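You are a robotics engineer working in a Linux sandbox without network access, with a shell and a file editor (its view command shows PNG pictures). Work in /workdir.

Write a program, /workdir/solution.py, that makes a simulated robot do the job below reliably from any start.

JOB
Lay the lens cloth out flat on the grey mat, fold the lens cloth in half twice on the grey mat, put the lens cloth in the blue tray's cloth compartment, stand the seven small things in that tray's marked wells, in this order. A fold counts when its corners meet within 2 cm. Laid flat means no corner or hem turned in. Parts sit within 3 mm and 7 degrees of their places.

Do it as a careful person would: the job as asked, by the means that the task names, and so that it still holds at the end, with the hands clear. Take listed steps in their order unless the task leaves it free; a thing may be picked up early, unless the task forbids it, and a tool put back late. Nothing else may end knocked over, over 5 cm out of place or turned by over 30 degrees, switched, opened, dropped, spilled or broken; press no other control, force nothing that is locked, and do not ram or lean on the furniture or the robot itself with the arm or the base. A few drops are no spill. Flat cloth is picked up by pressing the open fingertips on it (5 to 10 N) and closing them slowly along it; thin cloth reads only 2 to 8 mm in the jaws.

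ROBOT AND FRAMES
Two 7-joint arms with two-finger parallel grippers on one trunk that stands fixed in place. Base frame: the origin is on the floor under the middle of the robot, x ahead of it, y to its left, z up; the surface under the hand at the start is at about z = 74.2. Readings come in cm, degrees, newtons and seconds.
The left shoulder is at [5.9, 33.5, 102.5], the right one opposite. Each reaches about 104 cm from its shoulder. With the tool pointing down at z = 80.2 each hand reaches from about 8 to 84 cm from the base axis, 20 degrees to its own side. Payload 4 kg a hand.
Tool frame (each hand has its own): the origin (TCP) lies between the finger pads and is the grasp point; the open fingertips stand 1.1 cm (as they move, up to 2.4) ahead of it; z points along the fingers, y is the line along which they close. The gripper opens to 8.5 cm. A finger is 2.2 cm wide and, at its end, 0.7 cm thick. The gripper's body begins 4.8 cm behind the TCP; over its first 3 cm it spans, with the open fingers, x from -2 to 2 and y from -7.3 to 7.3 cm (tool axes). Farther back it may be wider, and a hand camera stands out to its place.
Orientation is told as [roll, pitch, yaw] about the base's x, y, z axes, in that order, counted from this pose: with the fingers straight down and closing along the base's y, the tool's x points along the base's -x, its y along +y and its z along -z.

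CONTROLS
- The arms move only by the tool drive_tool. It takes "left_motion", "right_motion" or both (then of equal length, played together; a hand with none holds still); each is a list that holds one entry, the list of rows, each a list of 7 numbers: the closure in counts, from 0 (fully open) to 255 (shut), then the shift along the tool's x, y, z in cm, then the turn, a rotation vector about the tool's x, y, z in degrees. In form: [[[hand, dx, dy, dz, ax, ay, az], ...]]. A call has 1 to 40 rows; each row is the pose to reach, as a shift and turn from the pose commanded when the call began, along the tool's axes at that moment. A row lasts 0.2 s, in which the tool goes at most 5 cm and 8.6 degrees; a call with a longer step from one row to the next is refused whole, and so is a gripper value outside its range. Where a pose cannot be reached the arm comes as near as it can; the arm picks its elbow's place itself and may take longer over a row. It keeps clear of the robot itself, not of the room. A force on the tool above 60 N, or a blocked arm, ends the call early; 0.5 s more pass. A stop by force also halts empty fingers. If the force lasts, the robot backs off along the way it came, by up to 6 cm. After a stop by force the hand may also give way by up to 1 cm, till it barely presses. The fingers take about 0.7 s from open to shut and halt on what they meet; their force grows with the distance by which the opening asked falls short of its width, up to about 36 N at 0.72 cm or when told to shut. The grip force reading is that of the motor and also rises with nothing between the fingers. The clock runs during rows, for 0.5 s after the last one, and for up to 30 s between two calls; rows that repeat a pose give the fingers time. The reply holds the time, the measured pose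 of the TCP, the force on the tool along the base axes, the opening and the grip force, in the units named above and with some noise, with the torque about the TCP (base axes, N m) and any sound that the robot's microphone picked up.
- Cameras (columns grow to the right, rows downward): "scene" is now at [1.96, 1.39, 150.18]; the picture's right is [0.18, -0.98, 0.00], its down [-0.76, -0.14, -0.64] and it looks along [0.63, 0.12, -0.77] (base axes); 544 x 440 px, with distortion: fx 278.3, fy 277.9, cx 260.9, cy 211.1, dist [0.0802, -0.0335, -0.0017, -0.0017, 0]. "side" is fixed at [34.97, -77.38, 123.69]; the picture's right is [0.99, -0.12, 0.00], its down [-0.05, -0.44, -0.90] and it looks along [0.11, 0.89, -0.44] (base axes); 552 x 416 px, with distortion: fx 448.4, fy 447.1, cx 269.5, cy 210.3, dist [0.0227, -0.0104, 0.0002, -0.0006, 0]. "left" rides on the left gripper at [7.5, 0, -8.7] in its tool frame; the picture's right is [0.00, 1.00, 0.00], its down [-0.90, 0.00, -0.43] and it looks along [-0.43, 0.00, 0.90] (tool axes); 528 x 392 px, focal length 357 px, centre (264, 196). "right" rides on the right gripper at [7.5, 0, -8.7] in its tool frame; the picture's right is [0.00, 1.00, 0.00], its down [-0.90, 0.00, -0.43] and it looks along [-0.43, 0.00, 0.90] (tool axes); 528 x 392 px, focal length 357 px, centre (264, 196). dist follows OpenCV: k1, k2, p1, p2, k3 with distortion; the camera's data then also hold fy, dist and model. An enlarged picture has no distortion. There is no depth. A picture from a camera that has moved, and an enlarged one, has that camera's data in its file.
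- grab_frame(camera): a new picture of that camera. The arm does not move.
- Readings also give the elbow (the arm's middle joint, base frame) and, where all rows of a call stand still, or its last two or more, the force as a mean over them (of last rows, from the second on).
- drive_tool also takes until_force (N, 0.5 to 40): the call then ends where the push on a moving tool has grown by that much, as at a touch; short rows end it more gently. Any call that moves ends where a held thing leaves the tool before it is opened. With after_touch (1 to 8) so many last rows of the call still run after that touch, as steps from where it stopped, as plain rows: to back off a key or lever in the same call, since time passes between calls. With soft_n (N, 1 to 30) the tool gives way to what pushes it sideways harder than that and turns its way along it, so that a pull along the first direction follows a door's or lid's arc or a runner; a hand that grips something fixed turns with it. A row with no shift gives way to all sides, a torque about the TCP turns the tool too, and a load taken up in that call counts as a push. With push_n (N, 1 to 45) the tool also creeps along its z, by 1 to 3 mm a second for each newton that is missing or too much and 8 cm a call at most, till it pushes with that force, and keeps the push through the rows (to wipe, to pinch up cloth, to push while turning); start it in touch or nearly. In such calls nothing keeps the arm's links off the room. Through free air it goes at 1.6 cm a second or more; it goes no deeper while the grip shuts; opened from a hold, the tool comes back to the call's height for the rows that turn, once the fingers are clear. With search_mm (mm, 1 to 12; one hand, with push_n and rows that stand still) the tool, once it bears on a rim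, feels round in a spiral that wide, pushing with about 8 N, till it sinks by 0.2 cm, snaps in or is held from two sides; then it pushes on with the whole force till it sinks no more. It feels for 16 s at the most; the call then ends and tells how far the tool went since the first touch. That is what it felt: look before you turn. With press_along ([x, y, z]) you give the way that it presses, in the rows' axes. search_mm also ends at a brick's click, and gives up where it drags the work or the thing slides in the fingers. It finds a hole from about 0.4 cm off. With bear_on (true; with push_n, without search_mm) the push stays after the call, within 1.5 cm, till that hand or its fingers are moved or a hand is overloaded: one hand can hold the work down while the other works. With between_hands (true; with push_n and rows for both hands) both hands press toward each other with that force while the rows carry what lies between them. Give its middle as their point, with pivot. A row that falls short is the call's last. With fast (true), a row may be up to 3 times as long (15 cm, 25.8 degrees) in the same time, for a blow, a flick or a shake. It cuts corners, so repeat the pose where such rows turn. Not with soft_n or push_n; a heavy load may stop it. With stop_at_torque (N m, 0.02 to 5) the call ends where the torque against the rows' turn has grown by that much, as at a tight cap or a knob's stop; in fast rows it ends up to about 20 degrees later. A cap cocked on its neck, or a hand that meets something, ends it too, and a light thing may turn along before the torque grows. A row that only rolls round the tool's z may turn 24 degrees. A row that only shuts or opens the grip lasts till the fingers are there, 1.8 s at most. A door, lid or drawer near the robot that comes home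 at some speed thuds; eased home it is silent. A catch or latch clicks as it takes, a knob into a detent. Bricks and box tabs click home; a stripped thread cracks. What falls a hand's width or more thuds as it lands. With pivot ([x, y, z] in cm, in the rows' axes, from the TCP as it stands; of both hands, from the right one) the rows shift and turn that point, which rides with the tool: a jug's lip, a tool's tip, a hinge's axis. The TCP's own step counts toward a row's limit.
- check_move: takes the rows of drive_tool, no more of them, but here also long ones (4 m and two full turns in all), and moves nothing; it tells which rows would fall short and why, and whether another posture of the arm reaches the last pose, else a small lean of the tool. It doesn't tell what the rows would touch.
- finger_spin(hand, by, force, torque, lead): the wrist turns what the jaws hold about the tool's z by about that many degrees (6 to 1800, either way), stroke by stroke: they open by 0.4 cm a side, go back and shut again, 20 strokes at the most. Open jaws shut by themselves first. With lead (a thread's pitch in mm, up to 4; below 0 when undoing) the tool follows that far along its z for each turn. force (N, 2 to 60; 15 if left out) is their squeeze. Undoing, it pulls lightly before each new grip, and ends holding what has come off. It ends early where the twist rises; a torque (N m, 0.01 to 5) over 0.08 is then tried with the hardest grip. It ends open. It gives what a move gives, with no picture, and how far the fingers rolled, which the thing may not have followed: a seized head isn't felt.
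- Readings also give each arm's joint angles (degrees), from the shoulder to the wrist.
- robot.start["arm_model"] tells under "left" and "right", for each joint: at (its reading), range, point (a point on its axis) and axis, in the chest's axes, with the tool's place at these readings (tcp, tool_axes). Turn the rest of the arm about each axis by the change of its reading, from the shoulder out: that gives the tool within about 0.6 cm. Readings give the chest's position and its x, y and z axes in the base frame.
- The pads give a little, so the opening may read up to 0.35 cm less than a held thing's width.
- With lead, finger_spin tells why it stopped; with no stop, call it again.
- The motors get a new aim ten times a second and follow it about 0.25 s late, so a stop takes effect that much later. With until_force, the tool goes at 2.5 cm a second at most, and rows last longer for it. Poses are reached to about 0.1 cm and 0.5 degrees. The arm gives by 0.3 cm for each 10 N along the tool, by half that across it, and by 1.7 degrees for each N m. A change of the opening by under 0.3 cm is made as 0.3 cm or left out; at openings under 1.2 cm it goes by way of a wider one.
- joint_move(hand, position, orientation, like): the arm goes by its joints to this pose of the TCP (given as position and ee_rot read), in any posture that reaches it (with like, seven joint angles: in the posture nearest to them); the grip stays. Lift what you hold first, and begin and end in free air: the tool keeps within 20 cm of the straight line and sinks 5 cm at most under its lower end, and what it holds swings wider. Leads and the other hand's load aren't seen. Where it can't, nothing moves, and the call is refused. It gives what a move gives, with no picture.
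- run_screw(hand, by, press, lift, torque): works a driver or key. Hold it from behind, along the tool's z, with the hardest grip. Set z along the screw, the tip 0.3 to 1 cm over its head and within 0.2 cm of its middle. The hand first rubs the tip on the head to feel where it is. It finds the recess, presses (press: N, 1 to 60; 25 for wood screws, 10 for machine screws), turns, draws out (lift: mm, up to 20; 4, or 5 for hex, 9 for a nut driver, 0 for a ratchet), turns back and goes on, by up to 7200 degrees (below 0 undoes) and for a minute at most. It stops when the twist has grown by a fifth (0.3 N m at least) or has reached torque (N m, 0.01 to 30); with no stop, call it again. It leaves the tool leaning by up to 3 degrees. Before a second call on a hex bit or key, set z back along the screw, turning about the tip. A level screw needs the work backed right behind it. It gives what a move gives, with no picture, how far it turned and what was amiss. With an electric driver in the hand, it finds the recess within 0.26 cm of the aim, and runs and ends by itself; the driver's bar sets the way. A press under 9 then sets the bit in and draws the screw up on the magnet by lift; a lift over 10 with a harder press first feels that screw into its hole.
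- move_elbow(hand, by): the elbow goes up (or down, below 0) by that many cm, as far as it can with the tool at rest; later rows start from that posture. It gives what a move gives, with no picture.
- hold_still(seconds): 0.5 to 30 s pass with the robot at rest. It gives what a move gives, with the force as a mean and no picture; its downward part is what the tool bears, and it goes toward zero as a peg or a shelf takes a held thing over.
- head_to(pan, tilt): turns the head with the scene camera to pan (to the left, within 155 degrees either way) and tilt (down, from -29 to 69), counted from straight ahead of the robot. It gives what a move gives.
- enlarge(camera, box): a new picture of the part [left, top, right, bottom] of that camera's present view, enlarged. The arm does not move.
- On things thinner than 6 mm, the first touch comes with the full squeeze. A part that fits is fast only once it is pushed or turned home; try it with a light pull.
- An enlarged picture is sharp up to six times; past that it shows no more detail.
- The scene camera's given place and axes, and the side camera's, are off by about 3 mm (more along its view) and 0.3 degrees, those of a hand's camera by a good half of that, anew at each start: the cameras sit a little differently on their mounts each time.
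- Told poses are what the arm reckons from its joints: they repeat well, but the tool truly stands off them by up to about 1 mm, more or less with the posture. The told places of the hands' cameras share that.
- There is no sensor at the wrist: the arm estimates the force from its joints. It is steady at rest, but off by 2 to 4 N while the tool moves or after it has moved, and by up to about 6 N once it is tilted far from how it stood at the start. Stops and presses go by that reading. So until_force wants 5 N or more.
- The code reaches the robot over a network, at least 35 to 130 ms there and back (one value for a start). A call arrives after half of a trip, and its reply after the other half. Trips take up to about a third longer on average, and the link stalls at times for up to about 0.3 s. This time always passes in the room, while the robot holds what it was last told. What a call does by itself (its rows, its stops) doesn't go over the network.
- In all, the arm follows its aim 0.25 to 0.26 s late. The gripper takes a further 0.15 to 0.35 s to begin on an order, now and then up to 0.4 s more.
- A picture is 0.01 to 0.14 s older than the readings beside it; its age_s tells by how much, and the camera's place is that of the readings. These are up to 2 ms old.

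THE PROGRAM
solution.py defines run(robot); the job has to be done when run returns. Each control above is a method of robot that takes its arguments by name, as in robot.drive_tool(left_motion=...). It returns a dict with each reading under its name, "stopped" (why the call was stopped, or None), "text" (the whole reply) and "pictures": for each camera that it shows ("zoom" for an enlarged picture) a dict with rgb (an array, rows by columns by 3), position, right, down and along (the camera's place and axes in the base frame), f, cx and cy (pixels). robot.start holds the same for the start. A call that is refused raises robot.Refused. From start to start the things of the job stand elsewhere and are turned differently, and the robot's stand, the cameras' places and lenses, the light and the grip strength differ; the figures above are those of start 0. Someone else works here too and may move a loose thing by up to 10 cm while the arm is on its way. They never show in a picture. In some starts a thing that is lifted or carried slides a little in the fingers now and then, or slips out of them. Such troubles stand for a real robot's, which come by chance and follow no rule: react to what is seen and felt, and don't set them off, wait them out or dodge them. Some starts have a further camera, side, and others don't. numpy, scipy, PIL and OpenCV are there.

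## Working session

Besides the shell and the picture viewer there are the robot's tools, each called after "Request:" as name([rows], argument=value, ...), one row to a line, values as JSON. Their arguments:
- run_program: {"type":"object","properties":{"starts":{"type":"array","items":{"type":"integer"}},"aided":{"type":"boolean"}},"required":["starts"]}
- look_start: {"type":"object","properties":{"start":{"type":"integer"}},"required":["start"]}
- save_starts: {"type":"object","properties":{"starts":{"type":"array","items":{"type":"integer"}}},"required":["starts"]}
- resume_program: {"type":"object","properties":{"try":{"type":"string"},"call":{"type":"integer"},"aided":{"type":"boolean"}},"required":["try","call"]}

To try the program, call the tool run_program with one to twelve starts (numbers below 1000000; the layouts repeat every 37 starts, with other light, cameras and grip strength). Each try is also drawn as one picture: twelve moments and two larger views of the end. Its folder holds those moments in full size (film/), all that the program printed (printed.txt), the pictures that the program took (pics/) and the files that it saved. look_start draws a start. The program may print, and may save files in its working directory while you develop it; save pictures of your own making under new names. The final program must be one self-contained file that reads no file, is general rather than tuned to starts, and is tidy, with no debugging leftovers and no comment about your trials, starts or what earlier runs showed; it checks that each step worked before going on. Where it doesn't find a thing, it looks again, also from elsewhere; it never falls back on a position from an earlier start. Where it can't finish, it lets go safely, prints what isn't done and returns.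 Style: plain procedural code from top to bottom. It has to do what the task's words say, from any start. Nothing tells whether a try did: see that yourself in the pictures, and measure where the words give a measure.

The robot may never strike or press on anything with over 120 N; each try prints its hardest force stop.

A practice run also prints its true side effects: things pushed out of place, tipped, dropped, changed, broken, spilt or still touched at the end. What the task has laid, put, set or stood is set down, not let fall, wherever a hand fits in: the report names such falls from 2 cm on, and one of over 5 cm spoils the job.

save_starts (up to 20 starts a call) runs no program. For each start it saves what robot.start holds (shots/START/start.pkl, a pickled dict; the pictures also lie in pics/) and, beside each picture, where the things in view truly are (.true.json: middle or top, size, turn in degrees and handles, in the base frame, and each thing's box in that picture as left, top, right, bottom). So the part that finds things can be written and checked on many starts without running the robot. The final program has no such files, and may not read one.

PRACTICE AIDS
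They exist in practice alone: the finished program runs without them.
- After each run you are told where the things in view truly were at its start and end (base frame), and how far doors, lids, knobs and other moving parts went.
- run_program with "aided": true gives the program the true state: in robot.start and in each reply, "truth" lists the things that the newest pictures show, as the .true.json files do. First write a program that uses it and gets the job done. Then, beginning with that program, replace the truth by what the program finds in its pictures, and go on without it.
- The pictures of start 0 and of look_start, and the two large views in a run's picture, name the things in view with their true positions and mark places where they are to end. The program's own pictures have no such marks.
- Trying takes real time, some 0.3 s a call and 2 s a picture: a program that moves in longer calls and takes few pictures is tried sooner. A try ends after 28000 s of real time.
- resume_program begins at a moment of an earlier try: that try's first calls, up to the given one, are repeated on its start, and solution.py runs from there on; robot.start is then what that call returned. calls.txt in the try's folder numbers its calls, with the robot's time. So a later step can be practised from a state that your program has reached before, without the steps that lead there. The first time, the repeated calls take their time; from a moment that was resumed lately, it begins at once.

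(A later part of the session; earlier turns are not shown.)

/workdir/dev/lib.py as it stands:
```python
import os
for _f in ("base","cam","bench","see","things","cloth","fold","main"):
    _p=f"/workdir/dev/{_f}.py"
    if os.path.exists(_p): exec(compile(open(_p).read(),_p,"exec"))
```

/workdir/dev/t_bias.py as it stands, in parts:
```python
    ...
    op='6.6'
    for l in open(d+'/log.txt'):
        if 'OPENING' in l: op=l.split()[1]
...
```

```bash
cd /workdir; cat dev/fake.py | head -80; for f in runs/0{6[6-9],7*,8*}_*/log.txt; do grep -H -E "FOLD2|TRAY|ALIGNED|SPREAD" $f | sed -e 's/runs\///' -e 's/\/log.txt//' | awk '{ $0=$0; gsub(/\[\[.*\]\]/,""); print }' ; done | cut -c1-150 | head -300
```

```text
exec(open('/workdir/dev/lib.py').read())
import pickle,glob
class Fake:
    Refused=RuntimeError
    def __init__(s):
        s.start=pickle.load(open(glob.glob('/workdir/shots/*/start.pkl')[0],'rb')); s.n=dict(s.start); s.rows=0
    def drive_tool(s,left_motion=None,right_motion=None,**k):
        n=dict(s.n)
        for h,m in (('left',left_motion),('right',right_motion)):
            if m:
                r=np.array(m[0][-1]); R=axes(h); p=pos(h)+R@r[1:4]; R=R@Rot.from_rotvec(r[4:],degrees=True).as_matrix(); rows=len(m[0])
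                y0=attitude(h)[0]; n[h+'_position']=p.tolist(); e=Rot.from_matrix(R@tool_axes(0).T).as_euler('xyz',degrees=True); n[h+'_ee_rot']=e.tolist()
                y=y0+sum(wrap(b-a) for a,b in zip(*(lambda v:([0]+v,v))([-q[6] for q in m[0]]))); j=list(n[h+'_joint angles']); j[6]=(y-bearing(h,p)+180)*(1 if h=='right' else -1); n[h+'_joint angles']=j
                n[h+'_grip_width']=max(8.53*(1-r[0]/255),0.2); n[h+'_elbow']=SHOULDER[h].tolist()
        s.rows+=rows; s.n=n; return n
    def joint_move(s,hand,position,orientation,like):
        s.n={**s.n,hand+'_position':position,hand+'_ee_rot':orientation,hand+'_joint angles':like}; return s.n
def load(f):
    pic,white,mat,yaw,t=pickle.load(open(f,'rb')); pic['tone']=(pic['rgb']/white).astype(np.float32); S.update(mat=mat,yaw=yaw)
    g=level_grid(mat,50,74.4,0.5); m=largest(sample(pic,pinkness(pic),g)>0.5); low,high=g[m].min(0)-3,g[m].max(0)+3
    return cloth_in(pic,level_grid((low+high)/2,max(high-low)/2+1,74.4,CELL))
def trace(*names):
    for name in names:
        def g(*a,_f=globals()[name],_n=name,**k):
            print('  ',_n,*[np.round(x,1) if isinstance(x,(np.ndarray,float)) else x for x in a if not isinstance(x,dict)]); return _f(*a,**k)
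        globals()[name]=g
if __name__=='__main__':
    import sys
    begin(Fake()); S['hands']=list(HANDS); fl=sorted(glob.glob('/workdir/runs/%s/c*.pkl'%sys.argv[1]))[:int(sys.argv[2])]; fs=iter(fl); load(fl[0])
    def see_cloth():
        f=next(fs,None)
        if not f: return None
        c=load(f); S['tray']=vec(on_bench(-1.5,-32),0); park(); print(f[-7:],round(c['share'],2)); return c
    trace('brush_out','drag_side','lay_with_one','lay_with_two','stroke'); lay_flat()
066_start40:#61 t=332 rt=332 FOLD2 False [16.2 18.3] [-3.4  8.9]  P 6.1 7.89 XY 9.07 top 78.0
066_start40:#73 t=362 rt=437 TRAY [17.8 16.5] [ -8.3 -23. ]  P 3.06 6.55 XY 7.27 top 77.8
067_start40:#48 t=339 rt=270 FOLD2 True [15.9 14.8] [-12.2   7.5]  P 0.71 1.61 XY 1.61 top 76.9
067_start40:#60 t=364 rt=379 TRAY [16.2 14.9] [-14.8 -26.2]  P 0.78 2.69 XY 2.69 top 77.7
068_start40:#76 t=366 rt=324 FOLD2 True [16.9 15. ] [-12.9   7.1]  P 0.67 3.04 XY 3.22 top 77.0
068_start40:#105 t=395 rt=395 ALIGNED [-13.9   6.4]  P 1.65 0.81 XY 1.87 top 77.4
068_start40:#118 t=420 rt=493 TRAY [15.4 15.5] [-15.5 -25.6]  P 0.76 2.2 XY 2.2 top 77.7
069_start371:#302 t=612 rt=1687 FOLD2 True [16.3 15.3] [-13.6   7.4]  P 0.45 1.4 XY 2.06 top 76.2
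069_start371:#311 t=619 rt=1698 ALIGNED [-13.6   7.4]  P 0.45 1.4 XY 2.06 top 76.2
069_start371:#324 t=644 rt=1784 TRAY [15.9 15.1] [-13.3 -25.4]  P 0.51 1.63 XY 1.63 top 77.3
069_start372:#173 t=300 rt=808 FOLD2 True [17.1 15.4] [-11.4   7.1]  P 0.36 2.5 XY 3.03 top 77.1
069_start372:#193 t=323 rt=856 ALIGNED [-11.4   7.1]  P 0.36 1.82 XY 3.03 top 77.1
069_start372:#206 t=350 rt=976 TRAY [16.9 15.1] [-13.6 -26.6]  P 0.32 2.16 XY 3.14 top 77.9
069_start373:#212 t=448 rt=1489 FOLD2 True [16.2 14.9] [-12.4   7.2]  P 0.5 0.73 XY 1.14 top 76.8
069_start373:#221 t=455 rt=1502 ALIGNED [-12.4   7.2]  P 0.5 0.73 XY 1.14 top 76.8
069_start373:#234 t=480 rt=1614 TRAY [15.8 15.4] [-14.1 -25.6]  P 0.92 1.13 XY 1.7 top 77.8
069_start374:#223 t=472 rt=1421 FOLD2 True [16.7 16.1] [-6.9  8.8]  P 1.97 1.61 XY 2.61 top 76.0
069_start374:#243 t=492 rt=1466 ALIGNED [-7.   8.9]  P 2.01 1.06 XY 2.69 top 75.7
069_start374:#256 t=518 rt=1576 TRAY [17.  12.3] [-14.4 -24.8]  P 2.79 2.6 XY 3.91 top 77.4
069_start376:#224 t=417 rt=1217 FOLD2 False [17.9 15.5] [-14.1   7. ]  P 1.2 7.86 XY 7.86 top 78.2
069_start376:#255 t=464 rt=1320 ALIGNED [-14.8   6.5]  P 2.02 3.05 XY 5.6 top 76.7
069_start376:#268 t=491 rt=1430 TRAY [16.6  9.5] [-12.6 -25.1]  P 2.28 2.96 XY 4.7 top 78.0
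069_start380:#236 t=477 rt=1250 FOLD2 True [15.5 15.2] [-16.4   7.2]  P 0.9 0.98 XY 1.28 top 77.5
069_start380:#245 t=482 rt=1261 ALIGNED [-16.4   7.2]  P 0.9 0.98 XY 1.28 top 77.5
069_start380:#258 t=507 rt=1369 TRAY [15.5 14.1] [-15.5 -26.4]  P 0.32 1.49 XY 1.49 top 77.8
069_start382:#266 t=544 rt=1523 FOLD2 True [15.6 15.2] [-12.1   7.5]  P 1.08 0.81 XY 1.22 top 76.0
069_start382:#275 t=550 rt=1536 ALIGNED [-12.1   7.5]  P 1.08 0.81 XY 1.22 top 76.0
069_start382:#288 t=574 rt=1644 TRAY [15. 15.] [-14.  -25.2]  P 0.3 0.95 XY 0.95 top 77.1
069_start383:#286 t=596 rt=1752 FOLD2 True [16.6 14.7] [-10.    5.7]  P 1.97 0.86 XY 3.41 top 77.4
069_start383:#317 t=659 rt=1858 ALIGNED [-10.4   5.3]  P 1.34 0.58 XY 2.26 top 77.1
069_start383:#330 t=688 rt=1997 TRAY [15.4 15. ] [-12.5 -24.8]  P 0.67 1.44 XY 1.44 top 78.6
070_start40:#53 t=351 rt=209 FOLD2 [16.  14.8] [-12.5   7.3]  P 0.1 1.5 XY 1.5 3D 1.5 top 76.9
070_start40:      goal [-13.    7.5] SPREAD 1.45
070_start40:      goal [-13.    7.5] SPREAD 0.28
070_start40:#68 t=380 rt=250 ALIGNED mat True [-12.5   7.3]  P 0.1 0.4 XY 0.9 3D 0.9 top 77.3
070_start40:#85 t=419 rt=362 TRAY [15.6 14.8] [-14.  -26.5]  P 0.1 1.1 XY 1.1 3D 1.1 top 77.4
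070_start40:      goal [-14.7 -26.4] SPREAD 0.97
070_start40:#92 t=428 rt=375 ALIGNED tray True [-14.  -26.5]  P 0.1 1.1 XY 1.1 3D 1.1 top 77.4
071_start384:#177 t=376 rt=1083 FOLD2 [14.9 15. ] [-7.9  7.2]  P 0.8 0.4 XY 1.3 3D 1.3 top 76.9
071_start384:      goal [-8.3  7.4] SPREAD 0.26
071_start384:#184 t=388 rt=1098 ALIGNED mat True [-7.9  7.2]  P 0.8 0.4 XY 1.3 3D 1.3 top 76.9
071_start384:#200 t=426 rt=1227 TRAY [15.4 15.2] [-13.6 -25.8]  P 0.6 0.6 XY 1.7 3D 1.7 top 78.1
071_start384:      goal [-14.1 -25.7] SPREAD 1.65
071_start384:      goal [-14.1 -25.7] SPREAD 0.8
071_start384:#215 t=458 rt=1274 ALIGNED tray True [-13.6 -25.8]  P 0.6 0.6 XY 1.1 3D 1.1 top 77.8
071_start385:#131 t=270 rt=752 FOLD2 [15.3 16.2] [-12.2   7.1]  P 0.8 0.1 XY 3.0 3D 3.1 top 77.4
071_start385:      goal [-14.2   7.6] SPREAD 0.22
071_start385:#138 t=282 rt=766 ALIGNED mat True [-12.2   7.1]  P 0.8 0.1 XY 3.0 3D 3.1 top 77.4
071_start385:#155 t=326 rt=928 TRAY [16.4 15.2] [-11.9 -25.7]  P 1.6 1.1 XY 2.6 3D 2.6 top 79.5
071_start385:      goal [-12.5 -24.3] SPREAD 2.74
071_start385:      goal [-12.5 -24.3] SPREAD 0.96
071_start385:#170 t=356 rt=976 ALIGNED tray True [-11.9 -25.7]  P 1.6 1.2 XY 2.4 3D 2.4 top 79.1
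071_start386:#235 t=487 rt=1330 FOLD2 [15.9 15.3] [-3.   7.3]  P 0.9 0.9 XY 1.4 3D 1.6 top 77.3
071_start386:      goal [-3.2  7.4] SPREAD 0.98
071_start386:#242 t=499 rt=1344 ALIGNED mat True [-3.   7.3]  P 0.9 0.9 XY 1.4 3D 1.6 top 77.3
071_start386:#259 t=539 rt=1474 TRAY [15.8 15.7] [-14.  -24.9]  P 0.8 1.4 XY 2.2 3D 2.3 top 77.6
071_start386:      goal [-13.8 -24.9] SPREAD 1.82
071_start386:      goal [-13.8 -24.9] SPREAD 1.12
071_start386:#274 t=569 rt=1521 ALIGNED tray True [-13.8 -23.9]  P 1.1 0.9 XY 1.1 3D 1.3 top 77.2
071_start387:#352 t=792 rt=2301 FOLD2 [15.6 14.8] [-2.4  7.2]  P 0.8 2.6 XY 2.6 3D 2.6 top 77.1
071_start387:      goal [-2.9  7.3] SPREAD 4.07
071_start387:#367 t=823 rt=2360 ALIGNED mat False [-5.2  7.2]  P 2.4 2.3 XY 4.0 3D 4.0 top 78.1
071_start389:#167 t=367 rt=1123 FOLD2 [16.1 15.8] [-3.   7.8]  P 0.7 0.2 XY 2.3 3D 2.3 top 76.8
071_start389:      goal [-3.1  8.2] SPREAD 1.74
071_start389:      goal [-3.1  8.2] SPREAD 1.31
071_start389:      goal [-3.1  8.2] SPREAD 1.27
071_start389:      goal [-3.1  8.2] SPREAD 0.94
071_start389:#198 t=430 rt=1226 ALIGNED mat True [-2.6  7.8]  P 0.5 0.8 XY 1.7 3D 1.7 top 76.7
071_start389:#215 t=470 rt=1345 TRAY [15.4 16. ] [-12.8 -25.6]  P 0.9 1.9 XY 2.6 3D 2.6 top 78.3
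071_start389:      goal [-13.  -24.9] SPREAD 2.08
071_start389:      goal [-13.  -24.9] SPREAD 1.86
071_start389:      goal [-13.  -24.9] SPREAD 2.36
071_start389:      goal [-13.  -24.9] SPREAD 1.73
071_start389:      goal [-13.  -24.9] SPREAD 1.54
071_start389:#254 t=551 rt=1489 ALIGNED tray True [-12.8 -25.9]  P 0.8 1.3 XY 2.5 3D 2.5 top 78.2
071_start391:#266 t=585 rt=1570 FOLD2 [15.4 14.6] [-8.5  7. ]  P 0.5 1.1 XY 1.5 3D 1.5 top 76.4
071_start391:      goal [-8.   7.9] SPREAD 0.09
071_start391:#273 t=596 rt=1584 ALIGNED mat True [-8.5  7. ]  P 0.5 1.1 XY 1.5 3D 1.5 top 76.4
071_start391:#290 t=637 rt=1695 TRAY [15.4 14.4] [-13.8 -27. ]  P 0.4 1.3 XY 1.3 3D 1.4 top 79.3
071_start391:      goal [-14.1 -26.6] SPREAD 1.2
071_start391:#297 t=648 rt=1710 ALIGNED tray True [-13.8 -27. ]  P 0.4 1.3 XY 1.3 3D 1.4 top 79.3
071_start392:#290 t=623 rt=1768 FOLD2 [16. 16.] [-1.2  7.7]  P 0.9 0.4 XY 2.3 3D 2.3 top 76.7
071_start392:      goal [-2.1  8.9] SPREAD 1.05
071_start392:#297 t=635 rt=1784 ALIGNED mat True [-1.2  7.7]  P 0.9 0.4 XY 2.3 3D 2.3 top 76.7
071_start392:#314 t=678 rt=1907 TRAY [16.6 15.8] [-13.3 -24.1]  P 0.2 2.5 XY 3.2 3D 3.4 top 78.3
071_start392:      goal [-14.1 -25.2] SPREAD 2.54
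071_start392:      goal [-14.1 -25.2] SPREAD 2.0
071_start392:      goal [-14.1 -25.2] SPREAD 5.11
071_start392:#337 t=731 rt=1988 ALIGNED tray False [-13.  -24.2]  P 0.5 2.9 XY 3.2 3D 3.3 top 77.9
071_start393:#161 t=338 rt=935 FOLD2 [15.6 14.8] [-7.8  7.5]  P 1.3 0.7 XY 1.6 3D 1.6 top 77.1
071_start393:      goal [-8.1  7.7] SPREAD 0.63
071_start393:#168 t=349 rt=950 ALIGNED mat True [-7.8  7.5]  P 1.3 0.7 XY 1.6 3D 1.6 top 77.1
071_start393:#185 t=389 rt=1085 TRAY [15.5 14.9] [-13.  -26.4]  P 1.1 4.1 XY 4.5 3D 4.5 top 78.4
071_start393:      goal [-13.4 -26.8] SPREAD 7.99
071_start393:#192 t=399 rt=1099 ALIGNED tray False [-13.  -26.4]  P 1.1 4.1 XY 4.5 3D 4.5 top 78.4
071_start393:#342 t=718 rt=1937 FOLD2 [14.8 15.2] [-8.9  6.7]  P 2.5 0.5 XY 3.2 3D 3.2 top 76.7
071_start393:      goal [-9.2  7.5] SPREAD 0.21
071_start393:#349 t=730 rt=1950 ALIGNED mat True [-8.9  6.7]  P 2.5 0.5 XY 3.2 3D 3.2 top 76.7
071_start393:#366 t=770 rt=2091 TRAY [14.1 15.3] [-14.6 -27.5]  P 2.2 0.1 XY 2.6 3D 2.6 top 78.7
071_start393:      goal [-14.7 -27.3] SPREAD 0.38
071_start393:#373 t=780 rt=2105 ALIGNED tray True [-14.6 -27.5]  P 2.2 0.1 XY 2.6 3D 2.6 top 78.7
071_start394:#168 t=380 rt=984 FOLD2 [15.6 15.6] [-13.4   7.1]  P 2.0 2.8 XY 4.7 3D 4.7 top 77.9
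071_start394:      goal [-15.5   7.5] SPREAD 2.76
071_start394:      goal [-15.5   7.5] SPREAD 1.9
071_start394:      goal [-15.5   7.5] SPREAD 1.44
071_start394:      goal [-15.5   7.5] SPREAD 1.74
071_start394:      goal [-15.5   7.5] SPREAD 1.97
071_start394:#207 t=467 rt=1122 ALIGNED mat False [-13.4   7.2]  P 2.1 1.9 XY 4.6 3D 4.6 top 77.6
071_start394:#367 t=832 rt=2158 FOLD2 [15.4 14.2] [-14.1   7.2]  P 1.0 0.0 XY 1.4 3D 1.6 top 76.8
071_start394:      goal [-14.1   7.5] SPREAD 0.21
071_start394:#374 t=843 rt=2171 ALIGNED mat True [-14.1   7.2]  P 1.0 0.0 XY 1.4 3D 1.6 top 76.8
071_start394:#390 t=886 rt=2333 TRAY [15.6 15.5] [-13.9 -25.6]  P 1.0 1.4 XY 1.4 3D 1.4 top 78.7
071_start394:      goal [-14.  -25.9] SPREAD 1.4
071_start394:      goal [-14.  -25.9] SPREAD 0.8
071_start394:#405 t=917 rt=2378 ALIGNED tray True [-13.9 -25.5]  P 1.1 0.6 XY 1.5 3D 1.5 top 78.7
075_start423:#153 t=352 rt=1572 FOLD2 [16.8 14.8] [-3.   6.4]  P 1.1 0.3 XY 2.3 3D 2.3 top 76.8
075_start423:      goal [-3.   6.8] SPREAD 2.22
075_start423:      goal [-3.   6.8] SPREAD 3.11
075_start423:      goal [-3.   6.8] SPREAD 1.25
075_start423:#174 t=399 rt=1672 ALIGNED mat True [-2.4  6.9]  P 1.8 1.5 XY 2.2 3D 2.2 top 76.8
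075_start423:#213 t=492 rt=2120 TRAY [15.6 16.2] [-12.4 -23.7]  P 0.3 1.9 XY 3.4 3D 3.5 top 77.3
075_start423:      goal [-14.1 -25.3] SPREAD 2.41
075_start423:      goal [-14.1 -25.3] SPREAD 3.39
075_start423:      goal [-14.1 -25.3] SPREAD 3.9
075_start423:      goal [-14.1 -25.3] SPREAD 1.05
075_start423:#241 t=557 rt=2289 ALIGNED tray True [-14.1 -24.4]  P 1.7 0.8 XY 2.5 3D 2.5 top 77.2
075_start433:#147 t=310 rt=1249 FOLD2 [15.4 15.4] [-3.5  8.1]  P 2.4 1.0 XY 2.4 3D 2.4 top 77.5
075_start433:      goal [-3.9  7. ] SPREAD 2.45
075_start433:      goal [-3.9  7. ] SPREAD 2.38
075_start433:      goal [-3.9  7. ] SPREAD 1.87
075_start433:      goal [-3.9  7. ] SPREAD 2.22
075_start433:      goal [-3.9  7. ] SPREAD 3.06
075_start433:#182 t=390 rt=1417 ALIGNED mat False [-3.4  8.2]  P 2.6 1.7 XY 3.1 3D 3.1 top 77.4
075_start433:#221 t=480 rt=1891 TRAY [15.2 16. ] [-12.8 -27.4]  P 2.3 0.4 XY 2.7 3D 2.8 top 78.1
075_start433:      goal [-14.3 -28.3] SPREAD 0.46
075_start433:#228 t=490 rt=1905 ALIGNED tray True [-12.8 -27.4]  P 2.3 0.4 XY 2.7 3D 2.8 top 78.1
075_start436:#172 t=402 rt=1622 FOLD2 [15.7 16.4] [-9.9  9.6]  P 5.4 0.5 XY 5.4 3D 5.4 top 77.8
075_start436:      goal [-12.6   7.9] SPREAD 5.58
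075_start436:#179 t=413 rt=1639 ALIGNED mat False [-9.9  9.6]  P 5.4 0.5 XY 5.4 3D 5.4 top 77.8
086_start385:#61 t=273 rt=313 FOLD2 [17.4 16.5] [-15.2   5.7]  P 1.7 1.4 XY 5.7 3D 5.8 top 76.6
086_start385:      goal [-13.5   6.7] SPREAD 5.7
086_start385:#68 t=284 rt=327 ALIGNED mat False [-15.2   5.7]  P 1.7 1.4 XY 5.7 3D 5.8 top 76.6
087_start385:#51 t=262 rt=296 FOLD2 [16.7 16.1] [-11.4   8.3]  P 3.7 3.3 XY 5.3 3D 5.3 top 76.3
087_start385:      goal [-12.5   7.1] SPREAD 3.73
087_start385:      goal [-12.5   7.1] SPREAD 2.41
087_start385:      goal [-12.5   7.1] SPREAD 3.04
087_start385:      goal [-12.5   7.1] SPREAD 3.88
087_start385:      goal [-12.5   7.1] SPREAD 9.04
087_start385:#90 t=348 rt=453 ALIGNED mat False [-10.8   9.4]  P 5.4 3.4 XY 6.4 3D 6.4 top 76.7
088_start445:#426 t=943 rt=2814 FOLD2 [17.  14.7] [-15.3   5.6]  P 5.0 1.7 XY 5.0 3D 5.0 top 77.9
088_start445:      goal [-13.7   6.5] SPREAD 3.12
088_start445:      goal [-13.7   6.5] SPREAD 1.95
088_start445:#441 t=972 rt=2858 ALIGNED mat False [-15.3   5.6]  P 5.5 1.1 XY 5.5 3D 5.5 top 77.7
088_start446:#171 t=366 rt=1088 FOLD2 [16.2 16. ] [-12.5   5.6]  P 1.3 1.1 XY 2.7 3D 2.7 top 78.0
088_start446:      goal [-13.    5.9] SPREAD 1.46
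088_start446:#178 t=377 rt=1101 ALIGNED mat True [-12.5   5.6]  P 1.3 1.1 XY 2.7 3D 2.7 top 78.0
088_start447:#183 t=411 rt=1164 FOLD2 [17.1 17.4] [-6.9  9.9]  P 6.2 5.1 XY 6.3 3D 6.3 top 77.1
088_start447:#365 t=819 rt=2594 FOLD2 [15.8 15.5] [-12.4   5.7]  P 2.8 0.9 XY 4.0 3D 4.0 top 77.4
088_start447:      goal [-13.1   6.4] SPREAD 0.85
088_start447:#372 t=830 rt=2609 ALIGNED mat True [-12.4   5.7]  P 2.8 0.9 XY 4.0 3D 4.0 top 77.4
088_start448:#165 t=374 rt=1025 FOLD2 [16.  16.1] [-4.8  7.3]  P 1.6 0.9 XY 5.3 3D 5.3 top 77.3
088_start448:      goal [-7.6  7.2] SPREAD 2.44
088_start448:      goal [-7.6  7.2] SPREAD 4.63
088_start448:#180 t=404 rt=1070 ALIGNED mat False [-4.8  7.3]  P 1.6 1.1 XY 5.3 3D 5.3 top 76.9
088_start452:#249 t=513 rt=1413 FOLD2 [15.8 15.2] [-13.1   5.5]  P 1.1 1.6 XY 2.2 3D 2.2 top 77.0
088_start452:      goal [-13.9   6. ] SPREAD 1.91
088_start452:      goal [-13.9   6. ] SPREAD 0.88
088_start452:#264 t=542 rt=1466 ALIGNED mat True [-13.6   5.6]  P 1.5 0.1 XY 2.7 3D 2.7 top 76.8
088_start453:#143 t=285 rt=748 FOLD2 [16.1 17.6] [-13.1   6.5]  P 1.7 2.6 XY 4.6 3D 4.6 top 78.0
088_start453:#346 t=739 rt=2214 FOLD2 [15.1 15.2] [-15.    6.1]  P 1.4 1.1 XY 1.4 3D 1.9 top 76.9
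088_start453:      goal [-14.6   6. ] SPREAD 1.28
088_start453:      goal [-14.6   6. ] SPREAD 1.68
088_start453:#361 t=769 rt=2273 ALIGNED mat False [-15.1   6.2]  P 1.5 0.8 XY 1.6 3D 1.9 top 76.8
088_start456:#377 t=820 rt=2570 FOLD2 [16.8 15.9] [-13.9   7.1]  P 2.3 1.5 XY 3.4 3D 3.6 top 76.6
088_start456:      goal [-13.6   6.4] SPREAD 2.83
088_start456:#384 t=831 rt=2585 ALIGNED mat False [-13.9   7.1]  P 2.3 1.5 XY 3.4 3D 3.6 top 76.6
088_start458:#385 t=841 rt=2802 FOLD2 [15.8 16. ] [-7.3  8.2]  P 1.0 2.2 XY 3.9 3D 4.1 top 76.7
088_start458:      goal [-7.9  7. ] SPREAD 3.85
088_start458:      goal [-7.9  7. ] SPREAD 2.64
088_start458:#400 t=872 rt=2850 ALIGNED mat False [-6.9  9.3]  P 2.0 2.0 XY 2.6 3D 2.9 top 77.3
088_start461:#208 t=478 rt=1453 FOLD2 [16.4 14.6] [-3.7  5.1]  P 0.9 0.8 XY 1.8 3D 1.8 top 77.8
088_start461:      goal [-4.2  6.2] SPREAD 0.81
088_start461:#215 t=489 rt=1468 ALIGNED mat True [-3.7  5.1]  P 0.9 0.8 XY 1.8 3D 1.8 top 77.8
088_start461:#232 t=534 rt=1627 TRAY [15.8 16.4] [-13.9 -26.2]  P 2.1 1.4 XY 3.0 3D 3.0 top 78.1
088_start461:      goal [-13.8 -25.1] SPREAD 3.19
088_start461:      goal [-13.8 -25.1] SPREAD 1.97
088_start461:#247 t=564 rt=1695 ALIGNED tray False [-13.9 -26.1]  P 2.1 0.8 XY 2.1 3D 2.1 top 78.1
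088_start475:#217 t=469 rt=1456 FOLD2 [15.5 15.1] [-3.3  7.3]  P 1.2 0.5 XY 1.7 3D 1.8 top 76.6
088_start475:      goal [-3.5  7.5] SPREAD 0.62
088_start475:#224 t=479 rt=1468 ALIGNED mat True [-3.3  7.3]  P 1.2 0.5 XY 1.7 3D 1.8 top 76.6
088_start475:#244 t=519 rt=1619 TRAY [15.3 15.2] [-12.8 -25.7]  P 0.9 1.4 XY 1.4 3D 1.6 top 77.5
088_start475:      goal [-12.6 -25.6] SPREAD 1.29
088_start475:      goal [-12.6 -25.6] SPREAD 0.63
088_start475:#259 t=550 rt=1673 ALIGNED tray True [-12.9 -25.4]  P 1.0 0.6 XY 1.1 3D 1.3 top 77.4
088_start478:#160 t=356 rt=1010 FOLD2 [16.  15.4] [-13.7   5.4]  P 1.0 1.2 XY 1.4 3D 1.6 top 77.4
088_start478:      goal [-13.3   5.7] SPREAD 1.13
088_start478:      goal [-13.3   5.7] SPREAD 0.42
088_start478:#175 t=384 rt=1056 ALIGNED mat True [-13.8   5.4]  P 1.1 0.2 XY 1.4 3D 1.5 top 77.3
088_start478:#191 t=419 rt=1168 TRAY [16.2 15. ] [-14.3 -25.4]  P 1.4 1.4 XY 2.7 3D 2.7 top 77.4
088_start478:      goal [-13.5 -25. ] SPREAD 2.82
088_start478:      goal [-13.5 -25. ] SPREAD 1.17
088_start478:#206 t=450 rt=1221 ALIGNED tray True [-14.2 -25. ]  P 1.2 0.5 XY 1.2 3D 1.2 top 77.4
```

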